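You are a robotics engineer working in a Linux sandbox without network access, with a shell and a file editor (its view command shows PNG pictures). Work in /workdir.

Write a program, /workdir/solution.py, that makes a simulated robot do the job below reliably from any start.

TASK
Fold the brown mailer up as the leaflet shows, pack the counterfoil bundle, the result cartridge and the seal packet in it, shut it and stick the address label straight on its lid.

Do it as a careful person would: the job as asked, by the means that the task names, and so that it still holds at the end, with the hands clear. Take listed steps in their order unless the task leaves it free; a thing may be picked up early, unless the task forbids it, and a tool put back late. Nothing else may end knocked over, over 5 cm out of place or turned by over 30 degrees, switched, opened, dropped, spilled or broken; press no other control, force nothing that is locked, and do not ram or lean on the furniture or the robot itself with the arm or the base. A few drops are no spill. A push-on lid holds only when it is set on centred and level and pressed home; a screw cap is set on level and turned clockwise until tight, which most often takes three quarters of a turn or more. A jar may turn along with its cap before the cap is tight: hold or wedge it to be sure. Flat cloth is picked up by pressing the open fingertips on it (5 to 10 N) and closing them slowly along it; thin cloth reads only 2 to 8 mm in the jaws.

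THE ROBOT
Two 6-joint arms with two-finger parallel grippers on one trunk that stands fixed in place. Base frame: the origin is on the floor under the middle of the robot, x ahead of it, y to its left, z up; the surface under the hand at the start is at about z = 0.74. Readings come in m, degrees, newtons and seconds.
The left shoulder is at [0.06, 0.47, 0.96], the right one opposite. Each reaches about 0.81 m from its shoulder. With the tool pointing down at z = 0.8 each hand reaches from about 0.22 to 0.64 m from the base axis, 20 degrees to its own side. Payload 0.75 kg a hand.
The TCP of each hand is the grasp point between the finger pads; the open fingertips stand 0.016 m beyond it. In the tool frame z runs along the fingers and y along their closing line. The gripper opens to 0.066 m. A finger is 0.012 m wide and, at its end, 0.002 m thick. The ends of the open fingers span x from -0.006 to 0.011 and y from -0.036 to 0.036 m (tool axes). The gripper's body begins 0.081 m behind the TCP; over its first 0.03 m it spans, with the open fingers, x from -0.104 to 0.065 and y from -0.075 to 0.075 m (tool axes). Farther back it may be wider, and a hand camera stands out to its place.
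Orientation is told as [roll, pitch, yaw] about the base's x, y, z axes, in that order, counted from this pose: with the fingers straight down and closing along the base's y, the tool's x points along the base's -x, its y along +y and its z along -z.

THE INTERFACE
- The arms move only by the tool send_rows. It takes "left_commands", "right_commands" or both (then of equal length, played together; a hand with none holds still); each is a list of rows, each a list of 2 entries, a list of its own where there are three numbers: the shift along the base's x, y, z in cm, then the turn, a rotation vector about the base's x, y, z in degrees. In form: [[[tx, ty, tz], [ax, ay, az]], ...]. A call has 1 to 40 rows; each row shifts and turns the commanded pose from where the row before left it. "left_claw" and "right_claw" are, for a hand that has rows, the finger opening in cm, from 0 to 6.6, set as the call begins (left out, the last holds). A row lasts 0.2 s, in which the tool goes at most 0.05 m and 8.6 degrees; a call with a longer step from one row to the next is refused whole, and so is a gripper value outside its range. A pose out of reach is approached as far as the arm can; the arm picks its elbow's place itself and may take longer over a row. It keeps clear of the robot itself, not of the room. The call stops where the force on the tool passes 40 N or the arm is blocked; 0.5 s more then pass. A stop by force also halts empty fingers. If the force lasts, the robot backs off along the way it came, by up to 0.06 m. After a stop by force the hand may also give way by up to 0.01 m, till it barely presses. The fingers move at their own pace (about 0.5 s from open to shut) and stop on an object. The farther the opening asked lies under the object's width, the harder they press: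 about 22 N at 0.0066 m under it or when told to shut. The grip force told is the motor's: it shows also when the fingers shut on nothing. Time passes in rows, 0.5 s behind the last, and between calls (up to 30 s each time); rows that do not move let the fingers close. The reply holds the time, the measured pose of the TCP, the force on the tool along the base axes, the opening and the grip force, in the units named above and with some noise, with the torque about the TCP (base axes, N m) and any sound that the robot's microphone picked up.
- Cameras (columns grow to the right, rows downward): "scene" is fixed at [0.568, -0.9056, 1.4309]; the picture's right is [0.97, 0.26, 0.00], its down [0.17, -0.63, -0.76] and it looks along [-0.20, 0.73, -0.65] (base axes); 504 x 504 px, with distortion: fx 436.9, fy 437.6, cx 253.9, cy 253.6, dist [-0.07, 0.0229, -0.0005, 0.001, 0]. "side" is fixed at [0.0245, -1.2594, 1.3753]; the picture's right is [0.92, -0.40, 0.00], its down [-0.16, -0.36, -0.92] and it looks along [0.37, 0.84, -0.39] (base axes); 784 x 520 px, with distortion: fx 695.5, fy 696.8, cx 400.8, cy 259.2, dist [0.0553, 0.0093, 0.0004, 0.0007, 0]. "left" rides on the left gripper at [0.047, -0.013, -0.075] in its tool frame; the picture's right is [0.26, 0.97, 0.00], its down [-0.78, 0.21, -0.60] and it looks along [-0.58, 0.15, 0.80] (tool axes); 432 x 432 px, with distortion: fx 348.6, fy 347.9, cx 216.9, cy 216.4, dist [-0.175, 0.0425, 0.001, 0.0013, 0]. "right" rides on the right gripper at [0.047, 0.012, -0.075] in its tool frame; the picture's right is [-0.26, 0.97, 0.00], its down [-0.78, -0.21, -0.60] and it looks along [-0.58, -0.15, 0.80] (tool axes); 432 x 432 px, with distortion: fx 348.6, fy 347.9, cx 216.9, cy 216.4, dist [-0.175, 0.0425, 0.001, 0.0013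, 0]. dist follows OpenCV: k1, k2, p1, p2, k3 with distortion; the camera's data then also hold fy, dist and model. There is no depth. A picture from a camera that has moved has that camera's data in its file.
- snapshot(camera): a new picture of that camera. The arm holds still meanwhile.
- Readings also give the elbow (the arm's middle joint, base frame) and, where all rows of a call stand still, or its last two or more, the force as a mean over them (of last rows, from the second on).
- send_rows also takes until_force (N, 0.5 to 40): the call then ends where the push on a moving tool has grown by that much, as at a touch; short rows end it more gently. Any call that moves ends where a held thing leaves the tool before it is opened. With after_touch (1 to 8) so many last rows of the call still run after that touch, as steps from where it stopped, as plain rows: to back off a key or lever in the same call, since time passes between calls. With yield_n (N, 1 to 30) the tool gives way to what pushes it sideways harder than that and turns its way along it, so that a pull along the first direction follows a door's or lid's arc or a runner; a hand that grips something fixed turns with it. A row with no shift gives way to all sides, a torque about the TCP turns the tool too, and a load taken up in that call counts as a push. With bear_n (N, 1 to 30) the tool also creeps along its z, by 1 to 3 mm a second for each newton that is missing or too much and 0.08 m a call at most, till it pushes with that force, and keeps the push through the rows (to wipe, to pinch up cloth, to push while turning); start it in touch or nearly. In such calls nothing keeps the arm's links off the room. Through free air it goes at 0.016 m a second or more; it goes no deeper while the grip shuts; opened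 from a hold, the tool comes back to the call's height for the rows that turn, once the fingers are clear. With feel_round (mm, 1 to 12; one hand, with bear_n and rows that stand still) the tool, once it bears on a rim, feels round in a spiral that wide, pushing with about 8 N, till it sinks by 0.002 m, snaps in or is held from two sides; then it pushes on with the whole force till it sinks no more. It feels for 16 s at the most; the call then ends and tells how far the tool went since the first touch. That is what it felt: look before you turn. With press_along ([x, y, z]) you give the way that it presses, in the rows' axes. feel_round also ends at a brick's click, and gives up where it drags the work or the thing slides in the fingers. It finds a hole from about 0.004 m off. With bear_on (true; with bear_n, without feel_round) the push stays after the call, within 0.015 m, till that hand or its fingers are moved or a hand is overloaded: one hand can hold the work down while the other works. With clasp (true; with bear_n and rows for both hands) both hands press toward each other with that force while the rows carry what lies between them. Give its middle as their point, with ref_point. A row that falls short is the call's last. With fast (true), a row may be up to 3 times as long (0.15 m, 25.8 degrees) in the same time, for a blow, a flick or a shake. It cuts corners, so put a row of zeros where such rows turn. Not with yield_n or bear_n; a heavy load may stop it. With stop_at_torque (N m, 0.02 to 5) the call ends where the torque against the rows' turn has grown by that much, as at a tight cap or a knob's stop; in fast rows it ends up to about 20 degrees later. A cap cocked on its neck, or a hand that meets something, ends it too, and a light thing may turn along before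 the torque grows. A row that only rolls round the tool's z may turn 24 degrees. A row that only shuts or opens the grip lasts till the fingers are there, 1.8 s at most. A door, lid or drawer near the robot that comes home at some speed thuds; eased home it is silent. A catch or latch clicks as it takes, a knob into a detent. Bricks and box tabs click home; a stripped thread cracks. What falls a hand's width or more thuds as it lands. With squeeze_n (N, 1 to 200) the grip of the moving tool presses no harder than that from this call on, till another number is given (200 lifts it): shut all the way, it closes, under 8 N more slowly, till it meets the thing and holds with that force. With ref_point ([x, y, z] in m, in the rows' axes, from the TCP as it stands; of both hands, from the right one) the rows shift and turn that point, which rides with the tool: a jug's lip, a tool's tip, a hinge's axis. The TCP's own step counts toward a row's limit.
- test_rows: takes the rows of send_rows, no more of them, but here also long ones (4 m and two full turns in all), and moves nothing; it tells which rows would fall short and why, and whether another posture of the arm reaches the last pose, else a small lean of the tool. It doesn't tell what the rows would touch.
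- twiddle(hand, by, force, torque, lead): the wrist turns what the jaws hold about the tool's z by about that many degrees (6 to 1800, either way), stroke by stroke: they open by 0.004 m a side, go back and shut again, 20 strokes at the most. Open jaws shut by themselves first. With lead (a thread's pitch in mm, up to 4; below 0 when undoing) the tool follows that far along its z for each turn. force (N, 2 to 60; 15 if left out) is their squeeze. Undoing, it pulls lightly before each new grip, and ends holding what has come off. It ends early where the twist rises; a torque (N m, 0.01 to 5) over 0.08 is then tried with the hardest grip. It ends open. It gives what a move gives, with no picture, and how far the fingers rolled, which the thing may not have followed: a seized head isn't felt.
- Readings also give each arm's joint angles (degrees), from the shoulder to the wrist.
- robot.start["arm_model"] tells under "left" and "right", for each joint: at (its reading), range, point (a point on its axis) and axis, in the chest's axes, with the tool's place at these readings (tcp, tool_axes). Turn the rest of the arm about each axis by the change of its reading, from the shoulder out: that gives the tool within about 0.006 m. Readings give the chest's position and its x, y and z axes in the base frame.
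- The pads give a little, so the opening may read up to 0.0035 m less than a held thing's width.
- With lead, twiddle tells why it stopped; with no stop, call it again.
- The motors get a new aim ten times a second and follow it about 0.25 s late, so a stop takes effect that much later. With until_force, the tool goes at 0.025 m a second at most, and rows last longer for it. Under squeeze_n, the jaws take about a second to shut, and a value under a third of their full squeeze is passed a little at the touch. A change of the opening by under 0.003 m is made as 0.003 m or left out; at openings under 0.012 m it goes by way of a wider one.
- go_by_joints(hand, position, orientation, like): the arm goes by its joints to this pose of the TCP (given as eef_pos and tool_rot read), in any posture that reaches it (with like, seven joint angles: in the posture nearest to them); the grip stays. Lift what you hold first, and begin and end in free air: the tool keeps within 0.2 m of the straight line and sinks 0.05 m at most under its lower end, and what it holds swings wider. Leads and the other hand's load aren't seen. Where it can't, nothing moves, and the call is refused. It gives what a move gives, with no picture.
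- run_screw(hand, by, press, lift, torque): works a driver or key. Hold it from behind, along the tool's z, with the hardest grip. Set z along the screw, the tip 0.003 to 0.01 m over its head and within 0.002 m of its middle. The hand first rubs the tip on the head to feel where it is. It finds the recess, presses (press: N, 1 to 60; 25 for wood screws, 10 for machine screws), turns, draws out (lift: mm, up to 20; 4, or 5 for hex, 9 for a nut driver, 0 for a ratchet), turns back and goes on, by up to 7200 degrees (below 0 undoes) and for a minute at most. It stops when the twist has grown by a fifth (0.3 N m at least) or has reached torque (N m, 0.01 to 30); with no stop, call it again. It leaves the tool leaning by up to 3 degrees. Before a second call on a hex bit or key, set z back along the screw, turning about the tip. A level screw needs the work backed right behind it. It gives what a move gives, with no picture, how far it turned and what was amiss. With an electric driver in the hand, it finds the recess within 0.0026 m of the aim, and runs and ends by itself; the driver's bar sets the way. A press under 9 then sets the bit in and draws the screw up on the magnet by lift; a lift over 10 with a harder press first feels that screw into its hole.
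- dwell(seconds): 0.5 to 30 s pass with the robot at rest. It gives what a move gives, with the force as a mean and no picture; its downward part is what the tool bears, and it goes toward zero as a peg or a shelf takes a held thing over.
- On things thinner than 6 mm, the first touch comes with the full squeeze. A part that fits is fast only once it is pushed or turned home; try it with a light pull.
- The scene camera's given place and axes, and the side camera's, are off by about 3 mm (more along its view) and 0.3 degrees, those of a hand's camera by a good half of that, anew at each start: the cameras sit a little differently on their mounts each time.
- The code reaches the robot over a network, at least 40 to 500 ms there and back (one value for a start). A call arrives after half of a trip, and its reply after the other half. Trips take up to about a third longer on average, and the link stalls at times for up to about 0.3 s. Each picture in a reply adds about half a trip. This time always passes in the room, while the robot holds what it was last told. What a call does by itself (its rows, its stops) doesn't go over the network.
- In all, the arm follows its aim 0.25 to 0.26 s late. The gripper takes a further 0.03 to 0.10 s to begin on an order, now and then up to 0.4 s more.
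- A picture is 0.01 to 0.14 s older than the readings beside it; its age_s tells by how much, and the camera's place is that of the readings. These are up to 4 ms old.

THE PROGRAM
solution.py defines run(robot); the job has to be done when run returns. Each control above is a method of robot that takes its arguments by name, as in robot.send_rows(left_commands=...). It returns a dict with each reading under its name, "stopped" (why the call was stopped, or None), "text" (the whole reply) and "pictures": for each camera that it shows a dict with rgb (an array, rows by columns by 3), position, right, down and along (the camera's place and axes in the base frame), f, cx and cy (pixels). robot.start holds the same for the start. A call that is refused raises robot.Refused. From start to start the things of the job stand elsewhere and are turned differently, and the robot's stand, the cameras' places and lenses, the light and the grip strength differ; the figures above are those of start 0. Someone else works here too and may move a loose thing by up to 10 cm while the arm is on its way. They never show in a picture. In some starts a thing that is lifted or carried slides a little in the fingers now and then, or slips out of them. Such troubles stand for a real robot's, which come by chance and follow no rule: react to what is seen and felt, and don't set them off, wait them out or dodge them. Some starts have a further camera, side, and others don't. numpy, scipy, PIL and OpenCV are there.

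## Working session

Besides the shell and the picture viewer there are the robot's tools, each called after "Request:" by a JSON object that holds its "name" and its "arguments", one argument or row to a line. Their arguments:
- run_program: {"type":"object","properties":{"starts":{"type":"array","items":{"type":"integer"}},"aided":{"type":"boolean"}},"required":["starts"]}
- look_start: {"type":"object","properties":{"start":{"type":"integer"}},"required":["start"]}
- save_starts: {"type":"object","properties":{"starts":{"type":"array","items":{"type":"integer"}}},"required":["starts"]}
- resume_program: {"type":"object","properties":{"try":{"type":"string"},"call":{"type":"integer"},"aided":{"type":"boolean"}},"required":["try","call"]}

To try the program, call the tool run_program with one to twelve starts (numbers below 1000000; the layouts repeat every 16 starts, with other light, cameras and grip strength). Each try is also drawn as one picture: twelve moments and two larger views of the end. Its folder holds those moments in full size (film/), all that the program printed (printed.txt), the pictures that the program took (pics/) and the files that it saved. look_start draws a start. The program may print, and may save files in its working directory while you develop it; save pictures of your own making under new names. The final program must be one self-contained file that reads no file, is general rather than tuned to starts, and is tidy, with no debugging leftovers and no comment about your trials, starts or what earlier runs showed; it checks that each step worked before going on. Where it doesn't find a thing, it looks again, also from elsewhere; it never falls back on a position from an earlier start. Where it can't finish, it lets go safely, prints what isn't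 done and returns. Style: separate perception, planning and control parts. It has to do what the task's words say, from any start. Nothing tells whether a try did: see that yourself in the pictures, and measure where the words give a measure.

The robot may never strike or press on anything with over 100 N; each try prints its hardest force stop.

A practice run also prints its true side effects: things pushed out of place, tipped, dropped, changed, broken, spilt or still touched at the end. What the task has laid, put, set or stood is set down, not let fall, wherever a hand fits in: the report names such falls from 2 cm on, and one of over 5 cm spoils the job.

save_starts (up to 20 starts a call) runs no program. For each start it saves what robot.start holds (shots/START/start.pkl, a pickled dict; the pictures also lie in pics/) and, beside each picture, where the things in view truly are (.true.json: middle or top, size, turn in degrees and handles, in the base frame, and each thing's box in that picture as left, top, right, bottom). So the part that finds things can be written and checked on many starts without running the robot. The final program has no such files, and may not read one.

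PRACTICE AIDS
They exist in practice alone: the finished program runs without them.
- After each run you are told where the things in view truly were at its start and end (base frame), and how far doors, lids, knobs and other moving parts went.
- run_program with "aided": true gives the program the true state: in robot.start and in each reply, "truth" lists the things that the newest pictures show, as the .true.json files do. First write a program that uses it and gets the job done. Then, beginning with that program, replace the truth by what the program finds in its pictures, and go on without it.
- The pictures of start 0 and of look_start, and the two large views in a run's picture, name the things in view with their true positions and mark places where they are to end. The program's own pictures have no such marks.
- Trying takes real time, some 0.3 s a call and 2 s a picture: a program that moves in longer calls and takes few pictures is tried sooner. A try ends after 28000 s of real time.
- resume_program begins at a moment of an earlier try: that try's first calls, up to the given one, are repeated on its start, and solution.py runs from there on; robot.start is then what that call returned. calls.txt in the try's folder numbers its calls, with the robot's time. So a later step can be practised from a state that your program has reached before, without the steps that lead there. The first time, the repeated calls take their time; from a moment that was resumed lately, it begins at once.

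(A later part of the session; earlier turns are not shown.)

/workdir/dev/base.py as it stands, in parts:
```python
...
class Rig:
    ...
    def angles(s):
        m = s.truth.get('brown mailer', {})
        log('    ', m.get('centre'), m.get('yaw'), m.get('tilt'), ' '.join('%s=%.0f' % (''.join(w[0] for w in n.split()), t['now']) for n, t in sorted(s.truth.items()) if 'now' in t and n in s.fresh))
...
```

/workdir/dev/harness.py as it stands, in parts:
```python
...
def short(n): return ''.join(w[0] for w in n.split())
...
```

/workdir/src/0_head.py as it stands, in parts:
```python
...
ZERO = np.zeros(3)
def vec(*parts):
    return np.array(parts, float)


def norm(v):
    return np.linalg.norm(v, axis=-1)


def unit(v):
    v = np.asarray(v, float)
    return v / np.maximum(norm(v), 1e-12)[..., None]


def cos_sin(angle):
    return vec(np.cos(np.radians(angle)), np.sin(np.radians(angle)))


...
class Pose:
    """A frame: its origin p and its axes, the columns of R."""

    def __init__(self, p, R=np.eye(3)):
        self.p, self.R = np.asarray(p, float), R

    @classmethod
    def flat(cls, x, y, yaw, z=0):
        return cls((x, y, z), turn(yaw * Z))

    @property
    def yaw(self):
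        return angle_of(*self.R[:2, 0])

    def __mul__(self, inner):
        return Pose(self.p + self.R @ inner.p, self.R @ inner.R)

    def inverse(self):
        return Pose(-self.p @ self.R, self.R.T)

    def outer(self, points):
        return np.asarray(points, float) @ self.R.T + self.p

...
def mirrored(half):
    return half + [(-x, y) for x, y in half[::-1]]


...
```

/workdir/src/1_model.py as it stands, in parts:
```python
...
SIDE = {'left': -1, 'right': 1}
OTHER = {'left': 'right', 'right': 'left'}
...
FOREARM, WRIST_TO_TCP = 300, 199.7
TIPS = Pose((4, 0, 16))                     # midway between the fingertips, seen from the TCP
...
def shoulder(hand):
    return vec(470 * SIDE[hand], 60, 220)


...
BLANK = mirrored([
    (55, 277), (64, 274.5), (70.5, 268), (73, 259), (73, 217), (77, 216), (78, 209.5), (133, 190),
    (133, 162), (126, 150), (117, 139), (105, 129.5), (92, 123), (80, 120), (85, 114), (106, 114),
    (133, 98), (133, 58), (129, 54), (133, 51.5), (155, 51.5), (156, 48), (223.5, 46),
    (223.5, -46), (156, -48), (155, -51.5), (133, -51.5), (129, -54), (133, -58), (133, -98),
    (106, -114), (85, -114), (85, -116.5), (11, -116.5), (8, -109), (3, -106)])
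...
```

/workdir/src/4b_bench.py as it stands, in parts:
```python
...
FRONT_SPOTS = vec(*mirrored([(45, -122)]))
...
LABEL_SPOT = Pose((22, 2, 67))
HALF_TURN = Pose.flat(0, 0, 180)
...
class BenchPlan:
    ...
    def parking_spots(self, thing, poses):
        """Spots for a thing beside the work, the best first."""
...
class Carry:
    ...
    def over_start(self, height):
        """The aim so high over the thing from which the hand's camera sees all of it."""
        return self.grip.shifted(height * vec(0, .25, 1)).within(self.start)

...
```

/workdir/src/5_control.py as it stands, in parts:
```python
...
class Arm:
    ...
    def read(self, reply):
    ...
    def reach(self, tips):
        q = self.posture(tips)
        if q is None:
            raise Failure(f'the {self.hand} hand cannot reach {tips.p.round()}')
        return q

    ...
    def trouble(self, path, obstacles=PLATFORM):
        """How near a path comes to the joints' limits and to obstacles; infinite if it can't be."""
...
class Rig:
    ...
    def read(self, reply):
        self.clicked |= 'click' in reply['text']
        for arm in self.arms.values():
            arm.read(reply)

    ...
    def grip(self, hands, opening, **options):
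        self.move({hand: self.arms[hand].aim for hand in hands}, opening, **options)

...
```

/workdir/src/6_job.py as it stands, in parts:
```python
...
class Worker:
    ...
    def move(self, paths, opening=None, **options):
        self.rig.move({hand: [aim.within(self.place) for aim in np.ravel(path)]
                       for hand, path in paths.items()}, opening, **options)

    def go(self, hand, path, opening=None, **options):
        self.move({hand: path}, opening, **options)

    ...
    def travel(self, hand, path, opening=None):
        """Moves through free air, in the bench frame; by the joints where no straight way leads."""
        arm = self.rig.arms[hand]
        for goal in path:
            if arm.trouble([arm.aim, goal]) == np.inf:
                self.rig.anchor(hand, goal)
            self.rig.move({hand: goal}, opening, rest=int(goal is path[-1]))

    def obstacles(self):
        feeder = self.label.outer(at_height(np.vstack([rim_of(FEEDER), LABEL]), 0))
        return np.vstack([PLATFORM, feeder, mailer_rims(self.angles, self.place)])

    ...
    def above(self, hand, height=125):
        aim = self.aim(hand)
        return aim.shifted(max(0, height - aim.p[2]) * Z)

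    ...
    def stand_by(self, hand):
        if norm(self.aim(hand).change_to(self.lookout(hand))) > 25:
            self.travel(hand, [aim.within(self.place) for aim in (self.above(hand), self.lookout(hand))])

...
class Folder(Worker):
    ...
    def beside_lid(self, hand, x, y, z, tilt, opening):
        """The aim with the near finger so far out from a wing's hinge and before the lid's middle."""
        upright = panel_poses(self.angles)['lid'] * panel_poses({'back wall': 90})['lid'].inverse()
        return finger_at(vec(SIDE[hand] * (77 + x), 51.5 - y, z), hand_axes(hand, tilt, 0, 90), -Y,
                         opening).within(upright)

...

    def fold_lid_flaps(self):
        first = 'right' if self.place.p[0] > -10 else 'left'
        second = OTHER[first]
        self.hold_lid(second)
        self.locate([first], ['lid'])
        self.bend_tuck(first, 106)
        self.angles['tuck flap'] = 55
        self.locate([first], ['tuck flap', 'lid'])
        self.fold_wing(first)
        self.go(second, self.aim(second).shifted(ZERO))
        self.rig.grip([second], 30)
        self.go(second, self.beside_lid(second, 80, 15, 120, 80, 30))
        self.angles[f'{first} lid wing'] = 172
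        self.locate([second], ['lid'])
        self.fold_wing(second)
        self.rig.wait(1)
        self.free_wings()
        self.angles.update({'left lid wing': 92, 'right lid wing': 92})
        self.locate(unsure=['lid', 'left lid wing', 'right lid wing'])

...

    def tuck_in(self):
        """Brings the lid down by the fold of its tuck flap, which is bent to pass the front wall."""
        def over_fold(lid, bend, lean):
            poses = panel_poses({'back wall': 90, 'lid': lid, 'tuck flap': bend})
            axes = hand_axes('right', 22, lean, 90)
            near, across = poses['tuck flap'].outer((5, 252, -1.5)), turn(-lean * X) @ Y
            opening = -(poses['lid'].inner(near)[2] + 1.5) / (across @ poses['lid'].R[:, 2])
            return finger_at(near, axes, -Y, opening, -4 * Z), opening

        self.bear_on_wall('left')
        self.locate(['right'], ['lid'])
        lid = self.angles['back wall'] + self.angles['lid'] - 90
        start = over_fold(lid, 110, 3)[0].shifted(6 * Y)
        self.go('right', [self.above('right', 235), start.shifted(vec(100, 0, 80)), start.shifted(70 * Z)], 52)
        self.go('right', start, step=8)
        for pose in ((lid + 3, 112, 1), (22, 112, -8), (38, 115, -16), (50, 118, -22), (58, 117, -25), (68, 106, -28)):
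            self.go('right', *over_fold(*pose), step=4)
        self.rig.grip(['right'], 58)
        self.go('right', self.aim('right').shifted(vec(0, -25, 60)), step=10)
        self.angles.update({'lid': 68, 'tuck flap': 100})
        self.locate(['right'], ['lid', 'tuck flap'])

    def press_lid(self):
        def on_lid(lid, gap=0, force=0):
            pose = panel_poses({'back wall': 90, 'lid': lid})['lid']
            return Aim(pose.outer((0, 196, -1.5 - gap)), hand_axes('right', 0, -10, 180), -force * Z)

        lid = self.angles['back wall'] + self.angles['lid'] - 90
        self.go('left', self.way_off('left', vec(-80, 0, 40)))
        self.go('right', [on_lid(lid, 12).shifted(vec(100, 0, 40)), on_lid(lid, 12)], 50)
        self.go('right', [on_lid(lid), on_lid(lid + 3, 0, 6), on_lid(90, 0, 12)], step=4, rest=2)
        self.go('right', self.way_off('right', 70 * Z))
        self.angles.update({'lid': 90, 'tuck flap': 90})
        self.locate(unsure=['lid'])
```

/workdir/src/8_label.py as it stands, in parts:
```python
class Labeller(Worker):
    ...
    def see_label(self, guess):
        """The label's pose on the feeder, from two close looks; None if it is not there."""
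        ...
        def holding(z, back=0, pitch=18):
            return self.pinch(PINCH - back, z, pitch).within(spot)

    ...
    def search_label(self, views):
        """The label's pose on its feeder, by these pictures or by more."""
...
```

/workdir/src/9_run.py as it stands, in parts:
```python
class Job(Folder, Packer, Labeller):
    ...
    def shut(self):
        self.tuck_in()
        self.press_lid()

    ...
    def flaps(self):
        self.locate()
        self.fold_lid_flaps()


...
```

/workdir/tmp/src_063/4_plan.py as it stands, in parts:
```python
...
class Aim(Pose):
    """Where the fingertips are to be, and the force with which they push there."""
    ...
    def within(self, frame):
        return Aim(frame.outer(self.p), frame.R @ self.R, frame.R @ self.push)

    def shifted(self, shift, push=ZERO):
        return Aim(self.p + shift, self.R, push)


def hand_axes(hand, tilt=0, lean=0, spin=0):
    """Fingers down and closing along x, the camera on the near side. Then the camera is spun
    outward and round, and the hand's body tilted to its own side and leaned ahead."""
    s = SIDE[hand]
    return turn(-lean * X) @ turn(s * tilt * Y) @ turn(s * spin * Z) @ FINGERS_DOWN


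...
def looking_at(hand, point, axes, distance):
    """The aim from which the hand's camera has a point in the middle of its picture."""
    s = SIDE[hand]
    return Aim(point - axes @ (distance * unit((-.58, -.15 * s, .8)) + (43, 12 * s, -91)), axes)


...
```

```bash
cd /workdir && ./ed dev/harness.py <<'E'
(s.truth[n]['now'] for n in
=====
(s.truth.get(n, {}).get('now', 0) for n in
E
./ed 4b <<'E'
HAND_ROOM = vec(*mirrored([(80, 280), (140, 195), (145, 115), (235, 105), (240, 50), (330, 45),
                           (330, -35), (235, -60), (140, -120)]))
SCOOP_SPOTS = vec(*mirrored([(143, 74), (236, 10), (60, -51)]))
=====
HAND_ROOM = vec(*mirrored([(75, 277), (135, 190), (140, 110), (225, 95), (228, 20), (320, 12),
                           (320, -32), (265, -75), (135, -115)]))
SCOOP_SPOTS = vec(*mirrored([(143, 74), (236, -10), (60, -51)]))
#####
                             (265, 40), (265, -25), (235, -58),
=====
                             (258, 20), (258, -35), (235, -58),
#####
        self.front_place = self.best_place(vec(0, 402, 0), 374, FRONT_SPOTS, BLANK)
        self.work_place = self.best_place(vec(self.front_place.p[0] / 2, 372, 0), 320, SCOOP_SPOTS, HAND_ROOM)
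=====
        self.front_place = self.best_place(vec(0, 402, 0), 85, 374, FRONT_SPOTS, BLANK)
        self.work_place = self.best_place(vec(0, 372, 0), 60, 332, SCOOP_SPOTS, HAND_ROOM)
#####
    def best_place(self, wanted, nearest, spots, room):
        places = np.mgrid[-85:86:5, nearest
=====
    def best_place(self, wanted, sideways, nearest, spots, room):
        places = np.mgrid[-sideways:sideways + 1:5, nearest
#####
        return [Pose.flat(*spot) for spot in spots[np.argsort(cost)[:np.count_nonzero(cost < 12)]]]
=====
        return (Pose.flat(*spots[k]) for k in np.argsort(cost) if cost[k] < 20)
#####
    def __init__(self, hand, lean, start, goal, box):
.....
        self.put = self.grip.within(goal)
=====
    def __init__(self, hand, tilt, lean, start, goal, box):
        self.hand, self.start, self.goal, self.box = hand, start, goal, box
        self.catch = Aim((4 + abs(tilt) / 4) * Z, hand_axes(hand, tilt, lean, 180))
        self.grip = Aim(self.catch.p, hand_axes(hand, 0, lean, 180))
        self.put = self.grip.within(goal)
#####
        for hand, lean, *ends in product(SIDE, leans, [start, start * HALF_TURN], goals):
            carry = cls(hand, lean, *ends, box)
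            path = [carry.over_start(75), carry.over_start(0)] + carry.path()
            if (cost := arms[hand].trouble(path, obstacles) + (lean / 30)**2) < least:
                best, least = carry, cost
=====
        for hand, tilt, lean, *ends in product(SIDE, (0, 8, -8), leans, [start, start * HALF_TURN], goals):
            carry, cost = cls(hand, tilt, lean, *ends, box), (lean / 30)**2 + (tilt / 8)**2
            path = [carry.over_start(75), carry.over_start(0)] + carry.path()
            if cost < least and (cost := cost + arms[hand].trouble(path, obstacles)) < least:
                best, least = carry, cost
#####
        return self.grip.shifted(height
=====
        return self.catch.shifted(height
E
./ed 7 <<'E'
self.plan.parking_spots(thing, lying)[:600]:
=====
self.plan.parking_spots(thing, lying):
#####
        self.rig.move({hand: [arm.aim.shifted(20 * Z), arm.aim.shifted((max(85 - arm.aim.p[2], 25)) * Z)]}, step=12)
=====
        self.go(hand, [self.aim(hand).shifted(20 * Z), self.above(hand, 85)], step=12)
E
./ed 6 <<'E'
        aim = self.aim(hand)
        return aim.shifted(max(0, height - aim.p[2]) * Z)
=====
        """The aim lifted to a height, and drawn toward the shoulder if the arm is too short."""
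        arm = self.rig.arms[hand]
        aim = arm.aim.shifted(max(0, height - arm.aim.p[2]) * Z)
        out = aim.outer(-TIPS.p - WRIST_TO_TCP * Z) - shoulder(hand)
        return aim.shifted(-max(0, norm(out) - 594) * unit(out * (1, 1, 0))).within(self.place.inverse())
#####
(0, 10, max(z, -1))
=====
(0, -10, max(z, -1))
#####
138.5 * out + 10 * Y
=====
138.5 * out - 10 * Y
#####
        self.go(hand, [self.beside_lid(hand, x, 15, 120, 80, 30) for x in (100, 70, -16)], 30)
=====
        self.go(hand, [self.beside_lid(hand, x, 15, 120, tilt, 30)
                       for x, tilt in ((100, 70), (70, 70), (30, 72), (-16, 80))], 30)
#####
        self.go(second, self.beside_lid(second, 80, 15, 120, 80, 30))
=====
        self.go(second, [self.beside_lid(second, x, 15, 120, 71, 30) for x in (30, 80)])
E
./ed 8 <<'E'
        for opening in (14, 42):
.....
                self.go('left', spot.shifted(10 * Z))
=====
        hand = 'right' if self.place.outer(LABEL_SPOT.p)[0] > 0 else 'left'
        self.stand_by(OTHER[hand])
        self.go(hand, [self.above(hand), Aim(50 * Z, hand_axes(hand, 0, -10, 0)).within(LABEL_SPOT)])
        for opening, y in product((14, 42), (28, 10, -10, -28)):
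            spot = Aim((0, y, 0), hand_axes(hand, 0, -10, 0)).within(LABEL_SPOT)
            self.go(hand, spot.shifted(10 * Z), opening)
            self.go(hand, [spot.shifted(3 * Z)] + [spot.shifted(ZERO, -9 * Z)] * 4 + [spot.shifted(10 * Z)], step=4)
#####
        self.go('left', [self.above('left'), looking_at(
=====
        self.stand_by('right')
        self.go('left', [self.above('left'), looking_at(
#####
holding(17, 25, 28)], step=3)
=====
holding(24, 20, 26)], step=3)
#####
[holding(60, 35, 35), holding(75, 35, 35)
=====
[holding(65, 22, 26), holding(75, 22, 26)
E
./build x4; ./mockall
```

```text
-- 0  ['0,402,0', '0,372,0']
park resu left [-300.  470.]; park coun left [-190.  570.]; 
mock ok 487 calls 919 s
-- 1  ['0,402,0', '0,372,0']
park resu left [-260.  280.]; park seal left [-180.  640.]; 
near platform 444 right 12 peel_label
near platform 445 right 12 peel_label
mock ok 484 calls 913 s
-- 2  ['0,402,0', '0,372,0']
EXC Failure('the right hand cannot reach [420. 363.  87.]') [('f', 2027), ('address', 1929), ('insist', 1836), ('stick_label', 1819), ('peel_label', 1758), ('travel', 1165), ('anchor', 1071), ('reach', 1005)]
park resu left [-270.  490.]; park seal left [-190.  570.]; park coun left [-240.  270.]; 
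by joints 450 right ['peel_label', 'stick_label']
mock ok 454 calls 812 s
-- 3  ['0,402,0', '0,368,0']
park coun left [-300.  410.]; 
mock ok 472 calls 883 s
-- 4  ['0,402,0', '0,372,0']
mock ok 460 calls 858 s
-- 5  ['0,402,0', '0,372,0']
fast joint 430 right lay_label [ 15.   0. 156. 172.  42.  95.] [  27.    1.  156. -169.   42.   87.]
mock ok 464 calls 890 s
-- 6  ['0,402,0', '0,372,0']
park resu left [-210.  520.]; park coun left [-240.  270.]; park seal left [-170.  630.]; 
mock ok 499 calls 944 s
-- 7  ['0,402,0', '0,372,0']
fast joint 33 right stand_by [ 98. -50. 165. -17.  69.  78.] [ 80. -49. 164. -16.  62.  54.]
fast joint 33 right stand_by [ 80. -49. 164. -16.  62.  54.] [ 64. -45. 162. -12.  55.  31.]
park seal left [-190.  600.]; park resu left [-240.  500.]; 
near platform 450 right 3 peel_label
near platform 451 right 12 peel_label
mock ok 490 calls 919 s
-- 8  ['0,402,0', '0,372,0']
park resu left [-260.  280.]; park coun left [-210.  580.]; park seal left [-250.  520.]; 
fast joint 462 right lay_label [-20. -37. 172.  94.  29. 154.] [  2. -38. 173. 127.  13. 137.]
fast joint 462 right lay_label [  2. -38. 173. 127.  13. 137.] [  24.  -34.  172. -148.   14.   67.]
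fast joint 462 right lay_label [  24.  -34.  172. -148.   14.   67.] [  41.  -26.  170. -122.   26.   54.]
mock ok 496 calls 927 s
-- 9  ['0,402,0', '0,372,0']
park coun left [-240.  270.]; park seal left [-220.  530.]; 
fast joint 441 right peel_label [ 11.  -2. 135. -42.  15.   4.] [ 13.  -2. 136. -66.  14.  24.]
fast joint 441 right peel_label [ 13.  -2. 136. -66.  14.  24.] [ 15.  -2. 138. -88.  17.  42.]
mock ok 484 calls 906 s
-- 10  ['0,402,0', '0,372,0']
park seal left [-260.  510.]; 
mock ok 468 calls 861 s
-- 11  ['0,402,0', '0,372,0']
fast joint 30 right see_label [ 22.  53.  28.  10. 111.  15.] [23. 41. 51.  8. 95. 11.]
park coun left [-320.  430.]; 
fast joint 423 right see_label [ 22.  53.  29.  10. 111.  15.] [23. 41. 51.  8. 95. 11.]
by joints 425 right ['peel_label', 'stick_label']
by joints 435 right ['lay_label', 'stick_label']
mock ok 470 calls 858 s
-- 12  ['0,402,0', '0,372,0']
by joints 417 right ['peel_label', 'stick_label']
by joints 427 right ['lay_label', 'stick_label']
mock ok 462 calls 871 s
-- 13  ['12,410,100', '0,400,66', '0,401,33', '0,402,0', '0,372,0']
park seal left [-290.  580.]; 
by joints 464 right ['peel_label', 'stick_label']
by joints 474 right ['lay_label', 'stick_label']
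mock ok 509 calls 927 s
-- 14  ['-66,370,26', '-70,402,0', '-60,352,0']
EXC Failure('the left hand cannot reach [-305.  336.   47.]') [('f', 2027), ('fold_left', 1912), ('roll_side', 1471), ('go', 1155), ('move', 1151), ('move', 1103), ('plan_rows', 1087), ('<genexpr>', 1087), ('rows_needed', 1017), ('way_to', 1013), ('reach', 1005)]
fast joint 213 right raise_back [  49.   47.   51.    9.   85. -130.] [  48.   60.   27.   11.   98. -130.]
mock ok 274 calls 490 s
-- 15  ['0,402,0', '0,372,0']
mock ok 455 calls 840 s
```

```bash
cd /workdir && ./ed 6 <<'E'
        for spin in range(180, 130, -2):
=====
        for spin in range(180, 100, -2):
#####
            if arm.trouble([arm.aim, goal]) == np.inf:
=====
            if arm.trouble([arm.aim, goal]) == np.inf or abs(arm.reach(goal) - arm.aim_q)[3] > 100:
E
./ed 8 <<'E'
    def pinch(self, y, z, pitch):
.....
        def holding(z, back=0, pitch=18):
            return self.pinch(PINCH - back, z, pitch).within(spot)
=====
    def peel_label(self):
        """Pinches the label's free end and lifts it off; gives the hand's yaw against it."""
        self.label = self.see_label(self.label) or self.search_label([])

        def way(pitch, yaw):
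            c, n = cos_sin(pitch)
            return [label_pinch(back, z, pitch, yaw).within(self.label) for back, z in (
                (25, 110), (45 * c, 45 * n + 30), (34 * c, 34 * n - 2), (0, 0),
                (1, 6), (5, 16), (12, 32), (22, 55), (25, 110))]

        def cost(angles):
            return self.rig.arms['right'].trouble(way(*angles)) + angles[0] / 12 + abs(angles[1]) / 8

        pitch, yaw = min(product(range(25, 61, 5), range(-16, 17, 4)), key=cost)
        path = way(pitch, yaw)
        self.travel('right', path[:3], 26)
        self.rig.move({'right': path[3]}, step=6, rest=1)
        self.rig.grip(['right'], 0, rest=2)
        self.rig.move({'right': path[4:]}, step=4)
        return yaw

    def lay_label(self, yaw):
        """Lays the pinched label on the lid, as the left camera sees it; False if none is held."""
        def holding(z, back=0, pitch=18):
            return label_pinch(back, z, pitch, yaw).within(spot)
#####
self.pinch(PINCH, 0, -5).inverse()
=====
label_pinch(0, 0, -5, yaw).inverse()
#####
[holding(85).within(self.place)]
=====
[holding(115).within(self.place)]
#####
        self.peel_label()
        return self.lay_label()
=====
        self.stand_by('left')
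        return self.lay_label(self.peel_label())
#####
        self.go('left', looking_at('left', spot.p + 12 * Z, hand_axes('left', 20, 0, 90), 260))
        self.travel('right', [holding(115).within(self.place)])
        self.go('right', holding(40), step=12, rest=2)
=====
        self.travel('right', [holding(115).within(self.place)])
        self.move({'left': looking_at('left', spot.p + 12 * Z, hand_axes('left', 12, 0, 90), 260),
                   'right': holding(48)}, step=15, rest=2)
#####
[holding(38), holding(7)]
=====
[holding(45), holding(7)]
E
./ed 6 <<'E'
PINCH = -28             # where along the label it is pinched
=====

E
./ed 4_ <<'E'
def side_wall_point(outer, knee, along=63.5):
=====
def label_pinch(back, z, pitch, yaw):
    """The right hand's aim, in the label's frame, so far behind and over its pinch on the label."""
    return Aim((0, -back, z), hand_axes('right', 0, pitch - 90, 90)).within(Pose.flat(0, -28, yaw))


def side_wall_point(outer, knee, along=63.5):
E
./build x4; ./mockall | grep -v -e '^park' -e '^mock ok'
```

```text
-- 0  ['0,402,0', '0,372,0']
by joints 444 right ['peel_label', 'stick_label']
-- 1  ['0,402,0', '0,372,0']
near platform 444 right 11 peel_label
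near platform 445 right 11 peel_label
-- 2  ['0,402,0', '0,372,0']
by joints 450 right ['peel_label', 'stick_label']
by joints 459 right ['lay_label', 'stick_label']
-- 3  ['0,402,0', '0,368,0']
-- 4  ['0,402,0', '0,372,0']
-- 5  ['0,402,0', '0,372,0']
by joints 420 right ['peel_label', 'stick_label']
by joints 429 right ['lay_label', 'stick_label']
-- 6  ['0,402,0', '0,372,0']
by joints 456 right ['peel_label', 'stick_label']
-- 7  ['0,402,0', '0,372,0']
fast joint 33 right stand_by [ 98. -50. 165. -17.  69.  78.] [ 80. -49. 164. -16.  62.  54.]
fast joint 33 right stand_by [ 80. -49. 164. -16.  62.  54.] [ 64. -45. 162. -12.  55.  31.]
near platform 450 right 3 peel_label
near platform 451 right 12 peel_label
-- 8  ['0,402,0', '0,372,0']
near platform 455 right 8 peel_label
by joints 461 right ['lay_label', 'stick_label']
-- 9  ['0,402,0', '0,372,0']
by joints 441 right ['peel_label', 'stick_label']
-- 10  ['0,402,0', '0,372,0']
by joints 425 right ['peel_label', 'stick_label']
-- 11  ['0,402,0', '0,372,0']
fast joint 30 right see_label [ 22.  53.  28.  10. 111.  15.] [23. 41. 51.  8. 95. 11.]
fast joint 423 right see_label [ 22.  53.  29.  10. 111.  15.] [23. 41. 51.  8. 95. 11.]
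by joints 425 right ['peel_label', 'stick_label']
by joints 434 right ['lay_label', 'stick_label']
-- 12  ['0,402,0', '0,372,0']
by joints 417 right ['peel_label', 'stick_label']
by joints 426 right ['lay_label', 'stick_label']
-- 13  ['12,410,100', '0,400,66', '0,401,33', '0,402,0', '0,372,0']
by joints 464 right ['peel_label', 'stick_label']
by joints 473 right ['lay_label', 'stick_label']
-- 14  ['-66,370,26', '-70,402,0', '-60,352,0']
EXC Failure('the right hand cannot reach [-55. 398. 226.]') [('f', 2033), ('shut', 1929), ('tuck_in', 1610), ('go', 1159), ('move', 1155), ('move', 1108), ('plan_rows', 1092), ('<genexpr>', 1092), ('rows_needed', 1022), ('way_to', 1018), ('reach', 1010)]
fast joint 213 right raise_back [  49.   47.   51.    9.   85. -130.] [  48.   60.   27.   11.   98. -130.]
-- 15  ['0,402,0', '0,372,0']
by joints 412 right ['peel_label', 'stick_label']
```

```bash
cd /workdir && python3 - <<'E'
p='/workdir/src/6_job.py'; s=open(p).read()
i=s.index('    def tuck_in(self):'); a,b=s[:i],s[i:]
b=b.replace("'right'","hand").replace("'left'","OTHER[hand]").replace('def tuck_in(self):','def tuck_in(self, hand):').replace('def press_lid(self):','def press_lid(self, hand):')
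b=b.replace("outer((5, 252","outer((5 * SIDE[hand], 252").replace("vec(100, 0, 80)","vec(100 * SIDE[hand], 0, 80)").replace("vec(-80, 0, 40)","vec(-80 * SIDE[hand], 0, 40)").replace("vec(100, 0, 40)","vec(100 * SIDE[hand], 0, 40)")
a=a.replace("""    def fold_lid_flaps(self):
        first = 'right' if self.place.p[0] > -10 else 'left'
""","""    def fold_lid_flaps(self, first):
""").replace("""    def obstacles(self):""","""    @property
    def nearer_hand(self):
        return 'right' if self.place.p[0] > -10 else 'left'

    def obstacles(self):""")
open(p,'w').write(a+b)
p='/workdir/src/9_run.py'; s=open(p).read()
s=s.replace("""        self.tuck_in()
        self.press_lid()""","""        hand = self.nearer_hand
        self.tuck_in(hand)
        self.press_lid(hand)""").replace("self.fold_lid_flaps()","self.fold_lid_flaps(self.nearer_hand)")
open(p,'w').write(s)
E
./ed 1 <<'E'
82:173:15].reshape(2, -1).T, 75) 
=====
88:179:15].reshape(2, -1).T, 80) 
E
./build x4; python3 dev/mock.py 14 | grep -v 'hands near'; python3 dev/mock.py 7 | grep -v 'hands near'
```

```text
 ['-66,370,26', '-70,402,0', '-60,352,0']
fast joint 213 right raise_back [  49.   47.   51.    9.   85. -130.] [  48.   60.   27.   11.   98. -130.]
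by joints 455 right ['stand_by', 'press_label']
mock ok 477 calls 866 s
 ['0,402,0', '0,372,0']
fast joint 33 right stand_by [ 98. -50. 165. -17.  69.  78.] [ 80. -49. 164. -16.  62.  54.]
fast joint 33 right stand_by [ 80. -49. 164. -16.  62.  54.] [ 64. -45. 162. -12.  55.  31.]
near platform 450 right 6 peel_label
mock ok 489 calls 920 s
```

Request:
{"name": "run_program", "arguments": {
  "starts": [3,0,8,13],
  "aided": true
}}

```text
start 3: the program ran to its end; ended at 295 s after 143 calls; force stops 1, the hardest at 40 N; side effects: none; picture: runs/064_start3/film.png
truly, at the start (base frame, m): brown mailer middle [0.337, -0.001, 0.741], turned -89.0 degrees; counterfoil bundle middle [0.413, 0.277, 0.748], turned 15.0 degrees; brown mailer inside top [0.341, -0.001, 0.743], turned -89.0 degrees; result cartridge middle [0.472, 0.382, 0.748], turned -10.0 degrees; seal packet middle [0.528, 0.241, 0.748], turned 38.0 degrees; address label middle [0.43, -0.353, 0.815], turned -99.0 degrees; brown mailer left inner wall middle [0.334, 0.191, 0.741], turned to -0.0 degrees (shut 90.0, open 0.0); brown mailer right front ear middle [0.255, -0.11, 0.741], turned to -0.0 degrees (shut 90.0, open 0.0); brown mailer front wall middle [0.253, -0.002, 0.741], turned to -0.0 degrees (shut 90.0, open 0.0); brown mailer right outer wall middle [0.338, -0.122, 0.741], turned to -0.0 degrees (shut 90.0, open 0.0); brown mailer left wall top middle [0.335, 0.156, 0.741], turned to -0.0 degrees (shut 90.0, open 0.0); brown mailer right wall top middle [0.338, -0.158, 0.741], turned to -0.0 degrees (shut 90.0, open 0.0); brown mailer right inner wall middle [0.339, -0.193, 0.741], turned to -0.0 degrees (shut 90.0, open 0.0); brown mailer right back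 ear middle [0.42, -0.108, 0.741], turned to 0.0 degrees (shut 90.0, open 0.0); brown mailer left outer wall middle [0.335, 0.12, 0.741], turned to -0.0 degrees (shut 90.0, open 0.0); brown mailer left back ear middle [0.418, 0.107, 0.741], turned to 0.0 degrees (shut 90.0, open 0.0)
truly, at the end (base frame, m): brown mailer middle [0.406, 0.002, 0.742], turned -90.0 degrees; counterfoil bundle middle [0.419, 0.303, 0.748], turned 165.0 degrees; brown mailer inside top [0.41, 0.002, 0.743], turned -90.0 degrees; result cartridge middle [0.472, 0.382, 0.748], turned -10.0 degrees; seal packet middle [0.528, 0.241, 0.748], turned 38.0 degrees; address label middle [0.43, -0.353, 0.815], turned -99.0 degrees; brown mailer front wall middle [0.355, 0.002, 0.774], turned to 91.3 degrees (shut 90.0, open 0.0); brown mailer left front ear middle [0.34, 0.104, 0.773], turned to -41.8 degrees (shut 90.0, open 0.0); brown mailer back wall middle [0.49, 0.002, 0.742], turned to -0.0 degrees (shut 90.0, open 0.0); brown mailer right back ear middle [0.488, -0.105, 0.742], turned to 0.1 degrees (shut 90.0, open 0.0); brown mailer lid middle [0.572, 0.002, 0.742], turned to 0.0 degrees (shut 90.0, open 0.0); brown mailer right front ear middle [0.34, -0.1, 0.773], turned to -41.8 degrees (shut 90.0, open 0.0); brown mailer left back ear middle [0.488, 0.11, 0.742], turned to 0.1 degrees (shut 90.0, open 0.0); brown mailer right outer wall middle [0.406, -0.119, 0.742], turned to 0.3 degrees (shut 90.0, open 0.0); brown mailer left outer wall middle [0.406, 0.123, 0.742], turned to 0.3 degrees (shut 90.0, open 0.0); brown mailer right lid wing middle [0.572, -0.099, 0.742], turned to 0.1 degrees (shut 90.0, open 0.0)
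truly, parts that move: brown mailer left inner wall turns from 90 (shut) to 0 (open) degrees: -0 at the start, -0 to -0 on the way, -0 at the end; brown mailer right front ear turns from 90 (shut) to 0 (open) degrees: -0 at the start, -73.2 to -0 on the way, -41.8 at the end; brown mailer front wall turns from 90 (shut) to 0 (open) degrees: -0 at the start, -0 to 159.6 on the way, 91.3 at the end; brown mailer right outer wall turns from 90 (shut) to 0 (open) degrees: -0 at the start, -0 to 0.4 on the way, 0.3 at the end; brown mailer left wall top turns from 90 (shut) to 0 (open) degrees: -0 at the start, -0 to 0.1 on the way, 0.1 at the end; brown mailer right wall top turns from 90 (shut) to 0 (open) degrees: -0 at the start, -0 to 0.1 on the way, 0.1 at the end; brown mailer right inner wall turns from 90 (shut) to 0 (open) degrees: -0 at the start, -0 to -0 on the way, -0 at the end; brown mailer right back ear turns from 90 (shut) to 0 (open) degrees: 0 at the start, 0 to 0.1 on the way, 0.1 at the end

start 0: the program ran to its end; ended at 333 s after 173 calls; force stops 2, the hardest at 40 N; side effects: returns box front is still touched; returns box back is still touched; picture: runs/064_start0/film.png
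truly, at the start (base frame, m): brown mailer middle [0.419, -0.15, 0.741], turned -115.0 degrees; counterfoil bundle middle [0.543, 0.123, 0.748], turned 85.0 degrees; brown mailer inside top [0.422, -0.152, 0.743], turned -115.0 degrees; result cartridge middle [0.469, 0.241, 0.748], turned 87.0 degrees; seal packet middle [0.573, 0.299, 0.748], turned -179.0 degrees; address label middle [0.398, -0.409, 0.815], turned -85.0 degrees; brown mailer right outer wall middle [0.367, -0.259, 0.741], turned to -0.0 degrees (shut 90.0, open 0.0); brown mailer right front ear middle [0.298, -0.212, 0.741], turned to -0.0 degrees (shut 90.0, open 0.0); brown mailer front wall middle [0.343, -0.114, 0.741], turned to 0.0 degrees (shut 90.0, open 0.0); brown mailer right wall top middle [0.352, -0.292, 0.741], turned to -0.0 degrees (shut 90.0, open 0.0); brown mailer right back ear middle [0.447, -0.282, 0.741], turned to 0.0 degrees (shut 90.0, open 0.0); brown mailer right inner wall middle [0.337, -0.323, 0.741], turned to -0.0 degrees (shut 90.0, open 0.0); brown mailer back wall middle [0.495, -0.186, 0.741], turned to -0.0 degrees (shut 90.0, open 0.0); label feeder middle [0.443, -0.405, 0.777], turned -85.0 degrees; brown mailer left front ear middle [0.39, -0.017, 0.741], turned to -0.0 degrees (shut 90.0, open 0.0); brown mailer left outer wall middle [0.47, -0.04, 0.741], turned to -0.0 degrees (shut 90.0, open 0.0)
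truly, at the end (base frame, m): brown mailer middle [0.423, -0.004, 0.742], turned -90.0 degrees; counterfoil bundle middle [0.552, 0.216, 0.748], turned 90.0 degrees; brown mailer inside top [0.427, -0.004, 0.743], turned -90.0 degrees; result cartridge middle [0.466, 0.287, 0.748], turned 151.0 degrees; seal packet middle [0.573, 0.299, 0.748], turned -179.0 degrees; address label middle [0.398, -0.409, 0.815], turned -85.0 degrees; brown mailer back wall middle [0.507, -0.004, 0.741], turned to -0.0 degrees (shut 90.0, open 0.0); brown mailer front wall middle [0.341, -0.004, 0.751], turned to 17.6 degrees (shut 90.0, open 0.0); brown mailer left front ear middle [0.342, 0.104, 0.751], turned to 0.0 degrees (shut 90.0, open 0.0); brown mailer right back ear middle [0.505, -0.111, 0.742], turned to 0.1 degrees (shut 90.0, open 0.0); brown mailer lid middle [0.589, -0.004, 0.742], turned to 0.0 degrees (shut 90.0, open 0.0); brown mailer left back ear middle [0.505, 0.104, 0.742], turned to 0.1 degrees (shut 90.0, open 0.0); brown mailer left outer wall middle [0.423, 0.117, 0.742], turned to 0.1 degrees (shut 90.0, open 0.0); brown mailer right outer wall middle [0.423, -0.125, 0.742], turned to 0.2 degrees (shut 90.0, open 0.0); brown mailer left wall top middle [0.423, 0.153, 0.742], turned to 0.0 degrees (shut 90.0, open 0.0); brown mailer right lid wing middle [0.589, -0.104, 0.742], turned to 0.1 degrees (shut 90.0, open 0.0)
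truly, parts that move: brown mailer right outer wall turns from 90 (shut) to 0 (open) degrees: -0 at the start, -0 to 0.4 on the way, 0.2 at the end; brown mailer right front ear turns from 90 (shut) to 0 (open) degrees: -0 at the start, -0 to -0 on the way, 0 at the end; brown mailer front wall turns from 90 (shut) to 0 (open) degrees: 0 at the start, 0 to 27.8 on the way, 17.6 at the end; brown mailer right wall top turns from 90 (shut) to 0 (open) degrees: -0 at the start, -0 to 0.1 on the way, 0.1 at the end; brown mailer right back ear turns from 90 (shut) to 0 (open) degrees: 0 at the start, 0 to 0.1 on the way, 0.1 at the end; brown mailer right inner wall turns from 90 (shut) to 0 (open) degrees: -0 at the start, -0 to -0 on the way, 0 at the end; brown mailer back wall turns from 90 (shut) to 0 (open) degrees: -0 at the start, -0 to 1.8 on the way, -0 at the end; brown mailer left front ear turns from 90 (shut) to 0 (open) degrees: -0 at the start, -0 to -0 on the way, 0 at the end

start 8: the program ran to its end; ended at 231 s after 126 calls; force stops 0; side effects: returns box front is still touched; returns box back is still touched; picture: runs/064_start8/film.png
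truly, at the start (base frame, m): brown mailer middle [0.336, -0.104, 0.741], turned -92.0 degrees; counterfoil bundle middle [0.583, 0.135, 0.748], turned 47.0 degrees; brown mailer inside top [0.34, -0.104, 0.743], turned -92.0 degrees; result cartridge middle [0.342, 0.187, 0.748], turned -136.0 degrees; seal packet middle [0.476, 0.134, 0.748], turned 42.0 degrees; address label middle [0.341, -0.48, 0.815], turned -67.0 degrees; brown mailer right back ear middle [0.414, -0.215, 0.741], turned to 0.0 degrees (shut 90.0, open 0.0); brown mailer right outer wall middle [0.331, -0.225, 0.741], turned to -0.0 degrees (shut 90.0, open 0.0); brown mailer back wall middle [0.42, -0.107, 0.741], turned to -0.0 degrees (shut 90.0, open 0.0); brown mailer right wall top middle [0.329, -0.261, 0.741], turned to -0.0 degrees (shut 90.0, open 0.0); brown mailer right inner wall middle [0.328, -0.296, 0.741], turned to -0.0 degrees (shut 90.0, open 0.0); brown mailer right front ear middle [0.249, -0.208, 0.741], turned to -0.0 degrees (shut 90.0, open 0.0); brown mailer right lid wing middle [0.498, -0.212, 0.741], turned to 0.0 degrees (shut 90.0, open 0.0); brown mailer front wall middle [0.252, -0.1, 0.741], turned to 0.0 degrees (shut 90.0, open 0.0); brown mailer lid middle [0.502, -0.111, 0.741], turned to -0.0 degrees (shut 90.0, open 0.0); brown mailer left back ear middle [0.423, 0.0, 0.741], turned to 0.0 degrees (shut 90.0, open 0.0)
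truly, at the end (base frame, m): brown mailer middle [0.407, -0.008, 0.743], turned -89.0 degrees; counterfoil bundle middle [0.618, 0.178, 0.748], turned -14.0 degrees; brown mailer inside top [0.411, -0.008, 0.744], turned -89.0 degrees; result cartridge middle [0.268, 0.23, 0.748], turned -105.0 degrees; seal packet middle [0.516, 0.219, 0.748], turned 165.0 degrees; address label middle [0.341, -0.48, 0.815], turned -67.0 degrees; brown mailer back wall middle [0.491, -0.007, 0.741], turned to 1.1 degrees (shut 90.0, open 0.0); brown mailer front wall middle [0.323, -0.01, 0.745], turned to 1.3 degrees (shut 90.0, open 0.0); brown mailer left front ear middle [0.322, 0.098, 0.745], turned to 0.0 degrees (shut 90.0, open 0.0); brown mailer right back ear middle [0.491, -0.114, 0.742], turned to 0.2 degrees (shut 90.0, open 0.0); brown mailer left back ear middle [0.487, 0.101, 0.742], turned to 0.1 degrees (shut 90.0, open 0.0); brown mailer lid middle [0.573, -0.005, 0.742], turned to 0.0 degrees (shut 90.0, open 0.0); brown mailer left outer wall middle [0.404, 0.113, 0.743], turned to 0.2 degrees (shut 90.0, open 0.0); brown mailer right outer wall middle [0.409, -0.129, 0.743], turned to 0.3 degrees (shut 90.0, open 0.0); brown mailer left wall top middle [0.404, 0.149, 0.743], turned to 0.0 degrees (shut 90.0, open 0.0); brown mailer right front ear middle [0.326, -0.117, 0.745], turned to 0.0 degrees (shut 90.0, open 0.0)
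truly, parts that move: brown mailer right back ear turns from 90 (shut) to 0 (open) degrees: 0 at the start, 0 to 0.2 on the way, 0.2 at the end; brown mailer right outer wall turns from 90 (shut) to 0 (open) degrees: -0 at the start, -0 to 0.3 on the way, 0.3 at the end; brown mailer back wall turns from 90 (shut) to 0 (open) degrees: -0 at the start, -0 to 1.2 on the way, 1.1 at the end; brown mailer right wall top turns from 90 (shut) to 0 (open) degrees: -0 at the start, -0 to 0.1 on the way, 0.1 at the end; brown mailer right inner wall turns from 90 (shut) to 0 (open) degrees: -0 at the start, -0 to -0 on the way, 0 at the end; brown mailer right front ear turns from 90 (shut) to 0 (open) degrees: -0 at the start, -0 to -0 on the way, 0 at the end; brown mailer right lid wing turns from 90 (shut) to 0 (open) degrees: 0 at the start, 0 to 0 on the way, 0 at the end; brown mailer front wall turns from 90 (shut) to 0 (open) degrees: 0 at the start, 0 to 1.3 on the way, 1.3 at the end

start 13: the program ran to its end; ended at 186 s after 107 calls; force stops 0; side effects: returns box front is still touched; returns box back is still touched; picture: runs/064_start13/film.png
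truly, at the start (base frame, m): brown mailer middle [0.42, -0.024, 0.741], turned 43.0 degrees; counterfoil bundle middle [0.442, 0.366, 0.748], turned -74.0 degrees; brown mailer inside top [0.418, -0.021, 0.743], turned 43.0 degrees; result cartridge middle [0.28, 0.377, 0.748], turned 41.0 degrees; seal packet middle [0.563, 0.278, 0.748], turned -127.0 degrees; address label middle [0.52, -0.289, 0.815], turned -53.0 degrees; brown mailer left wall top middle [0.305, -0.13, 0.741], turned to -0.0 degrees (shut 90.0, open 0.0); brown mailer left back ear middle [0.285, -0.036, 0.741], turned to 0.0 degrees (shut 90.0, open 0.0); brown mailer left outer wall middle [0.332, -0.106, 0.741], turned to -0.0 degrees (shut 90.0, open 0.0); brown mailer right lid wing middle [0.382, 0.167, 0.741], turned to 0.0 degrees (shut 90.0, open 0.0); brown mailer left inner wall middle [0.28, -0.154, 0.741], turned to -0.0 degrees (shut 90.0, open 0.0); brown mailer left lid wing middle [0.234, 0.03, 0.741], turned to 0.0 degrees (shut 90.0, open 0.0); brown mailer left front ear middle [0.398, -0.158, 0.741], turned to -0.0 degrees (shut 90.0, open 0.0); brown mailer back wall middle [0.363, 0.038, 0.741], turned to -0.0 degrees (shut 90.0, open 0.0); brown mailer right back ear middle [0.443, 0.11, 0.741], turned to 0.0 degrees (shut 90.0, open 0.0); brown mailer tuck flap middle [0.254, 0.156, 0.741], turned to -0.0 degrees (shut 90.0, open 0.0)
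truly, at the end (base frame, m): brown mailer middle [0.412, -0.015, 0.742], turned -14.0 degrees; counterfoil bundle middle [0.442, 0.366, 0.748], turned -74.0 degrees; brown mailer inside top [0.413, -0.011, 0.743], turned -14.0 degrees; result cartridge middle [0.28, 0.377, 0.748], turned 41.0 degrees; seal packet middle [0.563, 0.278, 0.748], turned -127.0 degrees; address label middle [0.52, -0.289, 0.815], turned -53.0 degrees; brown mailer front wall middle [0.391, -0.096, 0.742], turned to -0.0 degrees (shut 90.0, open 0.0); brown mailer back wall middle [0.433, 0.066, 0.741], turned to -0.0 degrees (shut 90.0, open 0.0); brown mailer lid middle [0.453, 0.146, 0.741], turned to 0.0 degrees (shut 90.0, open 0.0); brown mailer left back ear middle [0.328, 0.092, 0.742], turned to 0.1 degrees (shut 90.0, open 0.0); brown mailer right front ear middle [0.496, -0.122, 0.742], turned to 0.0 degrees (shut 90.0, open 0.0); brown mailer left lid wing middle [0.356, 0.171, 0.742], turned to 0.1 degrees (shut 90.0, open 0.0); brown mailer left front ear middle [0.287, -0.068, 0.742], turned to 0.0 degrees (shut 90.0, open 0.0); brown mailer right back ear middle [0.537, 0.038, 0.742], turned to 0.0 degrees (shut 90.0, open 0.0); brown mailer left outer wall middle [0.295, 0.015, 0.742], turned to 0.0 degrees (shut 90.0, open 0.0); brown mailer right lid wing middle [0.551, 0.121, 0.742], turned to 0.1 degrees (shut 90.0, open 0.0)
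truly, parts that move: brown mailer left wall top turns from 90 (shut) to 0 (open) degrees: -0 at the start, -0 to -0 on the way, -0 at the end; brown mailer left back ear turns from 90 (shut) to 0 (open) degrees: 0 at the start, 0 to 0.1 on the way, 0.1 at the end; brown mailer left outer wall turns from 90 (shut) to 0 (open) degrees: -0 at the start, -0 to -0 on the way, 0 at the end; brown mailer right lid wing turns from 90 (shut) to 0 (open) degrees: 0 at the start, 0 to 0.1 on the way, 0.1 at the end; brown mailer left inner wall turns from 90 (shut) to 0 (open) degrees: -0 at the start, -0 to -0 on the way, -0 at the end; brown mailer left lid wing turns from 90 (shut) to 0 (open) degrees: 0 at the start, 0 to 0.1 on the way, 0.1 at the end; brown mailer left front ear turns from 90 (shut) to 0 (open) degrees: -0 at the start, -0 to -0 on the way, 0 at the end; brown mailer back wall turns from 90 (shut) to 0 (open) degrees: -0 at the start, -0 to -0 on the way, -0 at the end
```

```bash
cd /workdir; for n in 3 0 8 13; do echo "--- $n"; grep -e EXC -e shift -e '!!' -e '==' runs/064_start$n/log.txt | cut -c1-330; done; ./lg 064_start3 88 143 a | cut -c1-150
```

```text
--- 3
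== make_room at call 0
shift [3.2 0.6 0. ] [17] blank 4,338,0 things ['-379,478,-11', '-236,533,37', '-273,418,15'] label 357,430,-9 route ['0,402,0', '-5,372,0']
== set_out at call 45
== fold_front at call 71
   !! ['stopped in row 6 (left hand): the force on the tool passed its limit at 40 N (the readings are from after the ']
EXC Failure('"raise front" did not work in 3 tries') [('f', 2037), ('fold_front', 1896), ('insist', 1849)]
--- 0
== make_room at call 0
shift [-2.7 -4.3  0. ] [15] blank 147,415,-25 things ['-245,468,87', '-301,570,0', '-123,539,84'] label 406,395,5 route ['60,400,-13', '0,402,0', '0,372,0']
== set_out at call 57
== fold_front at call 101
   !! ['stopped in row 3 (left hand): the force on the tool passed its limit at 40 N (the readings are from after the ']
   !! ['stopped in row 3 (left hand): the force on the tool passed its limit at 40 N (the readings are from after the ']
   !! ['left hand out of reach, approached as far as the arm can: row 3 (row 3: the arm would meet the other arm; shor']
   !! ['left hand out of reach, approached as far as the arm can: row 1 (row 1: the arm would meet the other arm; shor']
EXC Stopped('a move fell short') [('f', 2037), ('fold_front', 1896), ('insist', 1848), ('withdraw', 1858), ('go', 1159), ('move', 1155), ('move', 1118)]
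--- 8
== make_room at call 0
shift [-3.7  0.4  0. ] [16] blank 100,336,-2 things ['-189,342,45', '-136,474,43', '-138,586,45'] label 476,343,23 route ['0,402,0', '0,372,0']
== set_out at call 85
== fold_front at call 111
   !! ['left hand out of reach, approached as far as the arm can: row 6 (row 6: the arm would meet the other arm; shor']
   !! ['left hand out of reach, approached as far as the arm can: row 1 (row 1: the arm would meet the other arm; shor']
EXC Stopped('a move fell short') [('f', 2037), ('fold_front', 1896), ('insist', 1848), ('withdraw', 1858), ('go', 1159), ('move', 1155), ('move', 1118)]
--- 13
== make_room at call 0
shift [-2.  -5.7  0. ] [16] blank 22,414,133 things ['-382,275,41', '-280,560,52', '-368,438,-74'] label 287,515,36 route ['15,403,100', '7,391,66', '0,380,33', '0,402,0', '0,372,0']
== set_out at call 32
EXC Failure('the blank does not slide to the work place') [('f', 2037), ('set_out', 1891), ('slide_to', 1281)]
88 lift_edge |L -46,-94,54 e-1,1,0 F7,2,-3 w66 |R 2,56,4 e2,-1,-1 F1,0,21 w60 | fw=6
89 raise_front |L -45,-109,6 e0,0,0 F-1,-1,2 w36 | 
90 raise_front |L -49,-1,45 e-5,-2,-9 F-2,-5,12 w36 | fw=139 lfe=-6 rfe=-6
91 raise_front |L -49,2,41 e-5,-2,-9 F-6,-7,13 w35 | fw=145 lfe=-21 rfe=-21
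92 raise_front |L -49,5,38 e-5,-4,-7 F-8,-9,17 w35 | fw=150 lfe=-36 rfe=-36
93 raise_front | fw=154 lfe=-54 rfe=-54
94 raise_front |L -48,-61,56 e-4,0,-4 F-6,-2,1 w36 | fw=92 lfe=-29
95 rise |L -45,-63,124 e0,-1,-1 F1,0,-4 w36 |R 1,57,126 e1,0,1 F-1,2,-3 w60 | rfe=-29
96 locate |L -271,5,123 e-2,-3,0 F-2,-5,0 w66 |R 273,8,122 e4,0,0 F-1,4,-2 w66 | 
98  SEE ag0.78 err -0.2,0.6,-0.5 fw~80
99 rise |L -270,6,126 e-1,-2,1 F0,0,-4 w66 |R 272,8,125 e4,1,0 F0,1,-3 w66 | 
100 locate |L -269,9,123 e0,0,1 F-1,-4,1 w66 |R 271,11,122 e3,2,0 F3,-3,0 w66 | 
102  SEE ag0.78 err -0.2,0.8,-0.5 
103 hold_base |R 1,55,7 e1,-4,-5 F5,-4,1 w60 | 
104 hold_base |R 1,55,4 e0,-4,-1 F-2,0,20 w59 | 
105 lift_edge |L -48,-93,108 e-2,-2,-1 F-4,-3,1 w66 | 
106 lift_edge |L -48,-92,21 e-2,-1,-1 F1,0,1 w66 | 
107 lift_edge |L -48,-91,9 e-2,-2,2 F-12,-7,15 w66 | 
108 lift_edge |L -51,-58,15 e-6,24,6 F-4,-5,2 w66 |R 1,55,4 e0,-4,-1 F3,1,24 w60 | fw=139
109 lift_edge |L -63,-21,45 e-17,30,0 F0,1,-4 w66 | fw=92
110 lift_edge |L -47,-93,54 e-1,1,0 F6,3,-4 w66 |R 1,55,4 e1,-3,-1 F7,-6,21 w59 | fw=79
111 lift_edge |L -48,-88,23 e-2,3,2 F-2,0,5 w66 | fw=74
112 lift_edge |L -48,-84,9 e-2,5,2 F-7,-2,9 w66 | fw=77
113 lift_edge |L -61,-46,14 e-15,36,5 F-5,-2,3 w66 |R 0,54,4 e0,-5,-1 F-4,10,27 w60 | 
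114 lift_edge |L -57,-13,36 e-12,22,-14 F4,0,-5 w66 | fw=106
115 lift_edge |L -43,-92,51 e3,1,-8 F8,4,-3 w66 |R 1,55,4 e1,-4,-1 F0,-1,19 w59 | fw=78
116 raise_front |L -40,-105,6 e5,1,0 F-9,-5,17 w36 | fw=14 lfe=-1 rfe=-1
117 raise_front |L -46,1,40 e-1,-4,-14 F-2,-5,12 w36 | fw=146 lfe=-25 rfe=-25
118 raise_front |L -45,5,31 e-1,-5,-16 F-6,-8,16 w35 | fw=159 lfe=-68 rfe=-68
119 raise_front | lfe=-73 rfe=-73
120 raise_front |L -45,-59,48 e0,0,-12 F-5,-3,1 w36 | fw=92 lfe=-42 rfe=-42
121 rise |L -41,-61,116 e3,-2,-9 F1,0,-4 w36 |R 4,58,126 e3,-1,1 F-2,2,-3 w60 | 
122 locate |L -265,8,113 e3,-1,-9 F-2,-5,0 w66 |R 271,9,123 e2,0,0 F-3,5,-1 w66 | 
124  SEE ag0.77 err 0.6,0.6,-0.5 fw~73
125 rise |L -265,7,117 e3,-2,-8 F0,1,-4 w66 |R 271,10,126 e2,0,1 F-1,1,-4 w66 | 
126 locate |L -265,9,114 e3,0,-9 F0,1,3 w66 |R 271,9,121 e1,0,-1 F-1,1,2 w66 | 
128  SEE ag0.77 err 0.6,0.4,-0.5 
129 hold_base |R 1,53,10 e-1,-5,-2 F1,-2,1 w60 | 
130 hold_base |R 1,53,4 e0,-5,-1 F9,-8,20 w59 | 
131 lift_edge |L -42,-95,101 e3,-3,-8 F-6,-2,1 w66 | 
132 lift_edge |L -41,-94,14 e4,-2,-7 F1,0,1 w66 | 
133 lift_edge |L -42,-94,10 e4,-5,3 F-17,-12,28 w66 | 
134 lift_edge |L -38,-91,10 e7,-9,1 F3,1,3 w66 |R 1,53,5 e0,-6,0 F5,-5,2 w60 | 
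   !! ['stopped in row 6 (left hand): the force on the tool passed its limit at 40 N (the readings are from after the ']
135 withdraw |L -38,-91,10 e0,0,0 F4,1,3 w66 | 
136 withdraw |R 1,51,5 e-1,0,0 F1,0,0 w66 | 
137 withdraw |L -40,-101,25 e-2,-3,-4 F6,3,-4 w66 | 
138 withdraw |L -40,-101,123 e-2,-3,-2 F3,1,-3 w66 | 
140 withdraw |R 7,52,20 e1,0,-4 F-8,8,-2 w66 | 
141 withdraw |R 8,52,122 e2,0,-3 F-2,2,-4 w66 | 
EXC Failure('"raise front" did not work in 3 tries') [('f', 2037), ('fold_front', 1896), ('insist', 1849)]
```

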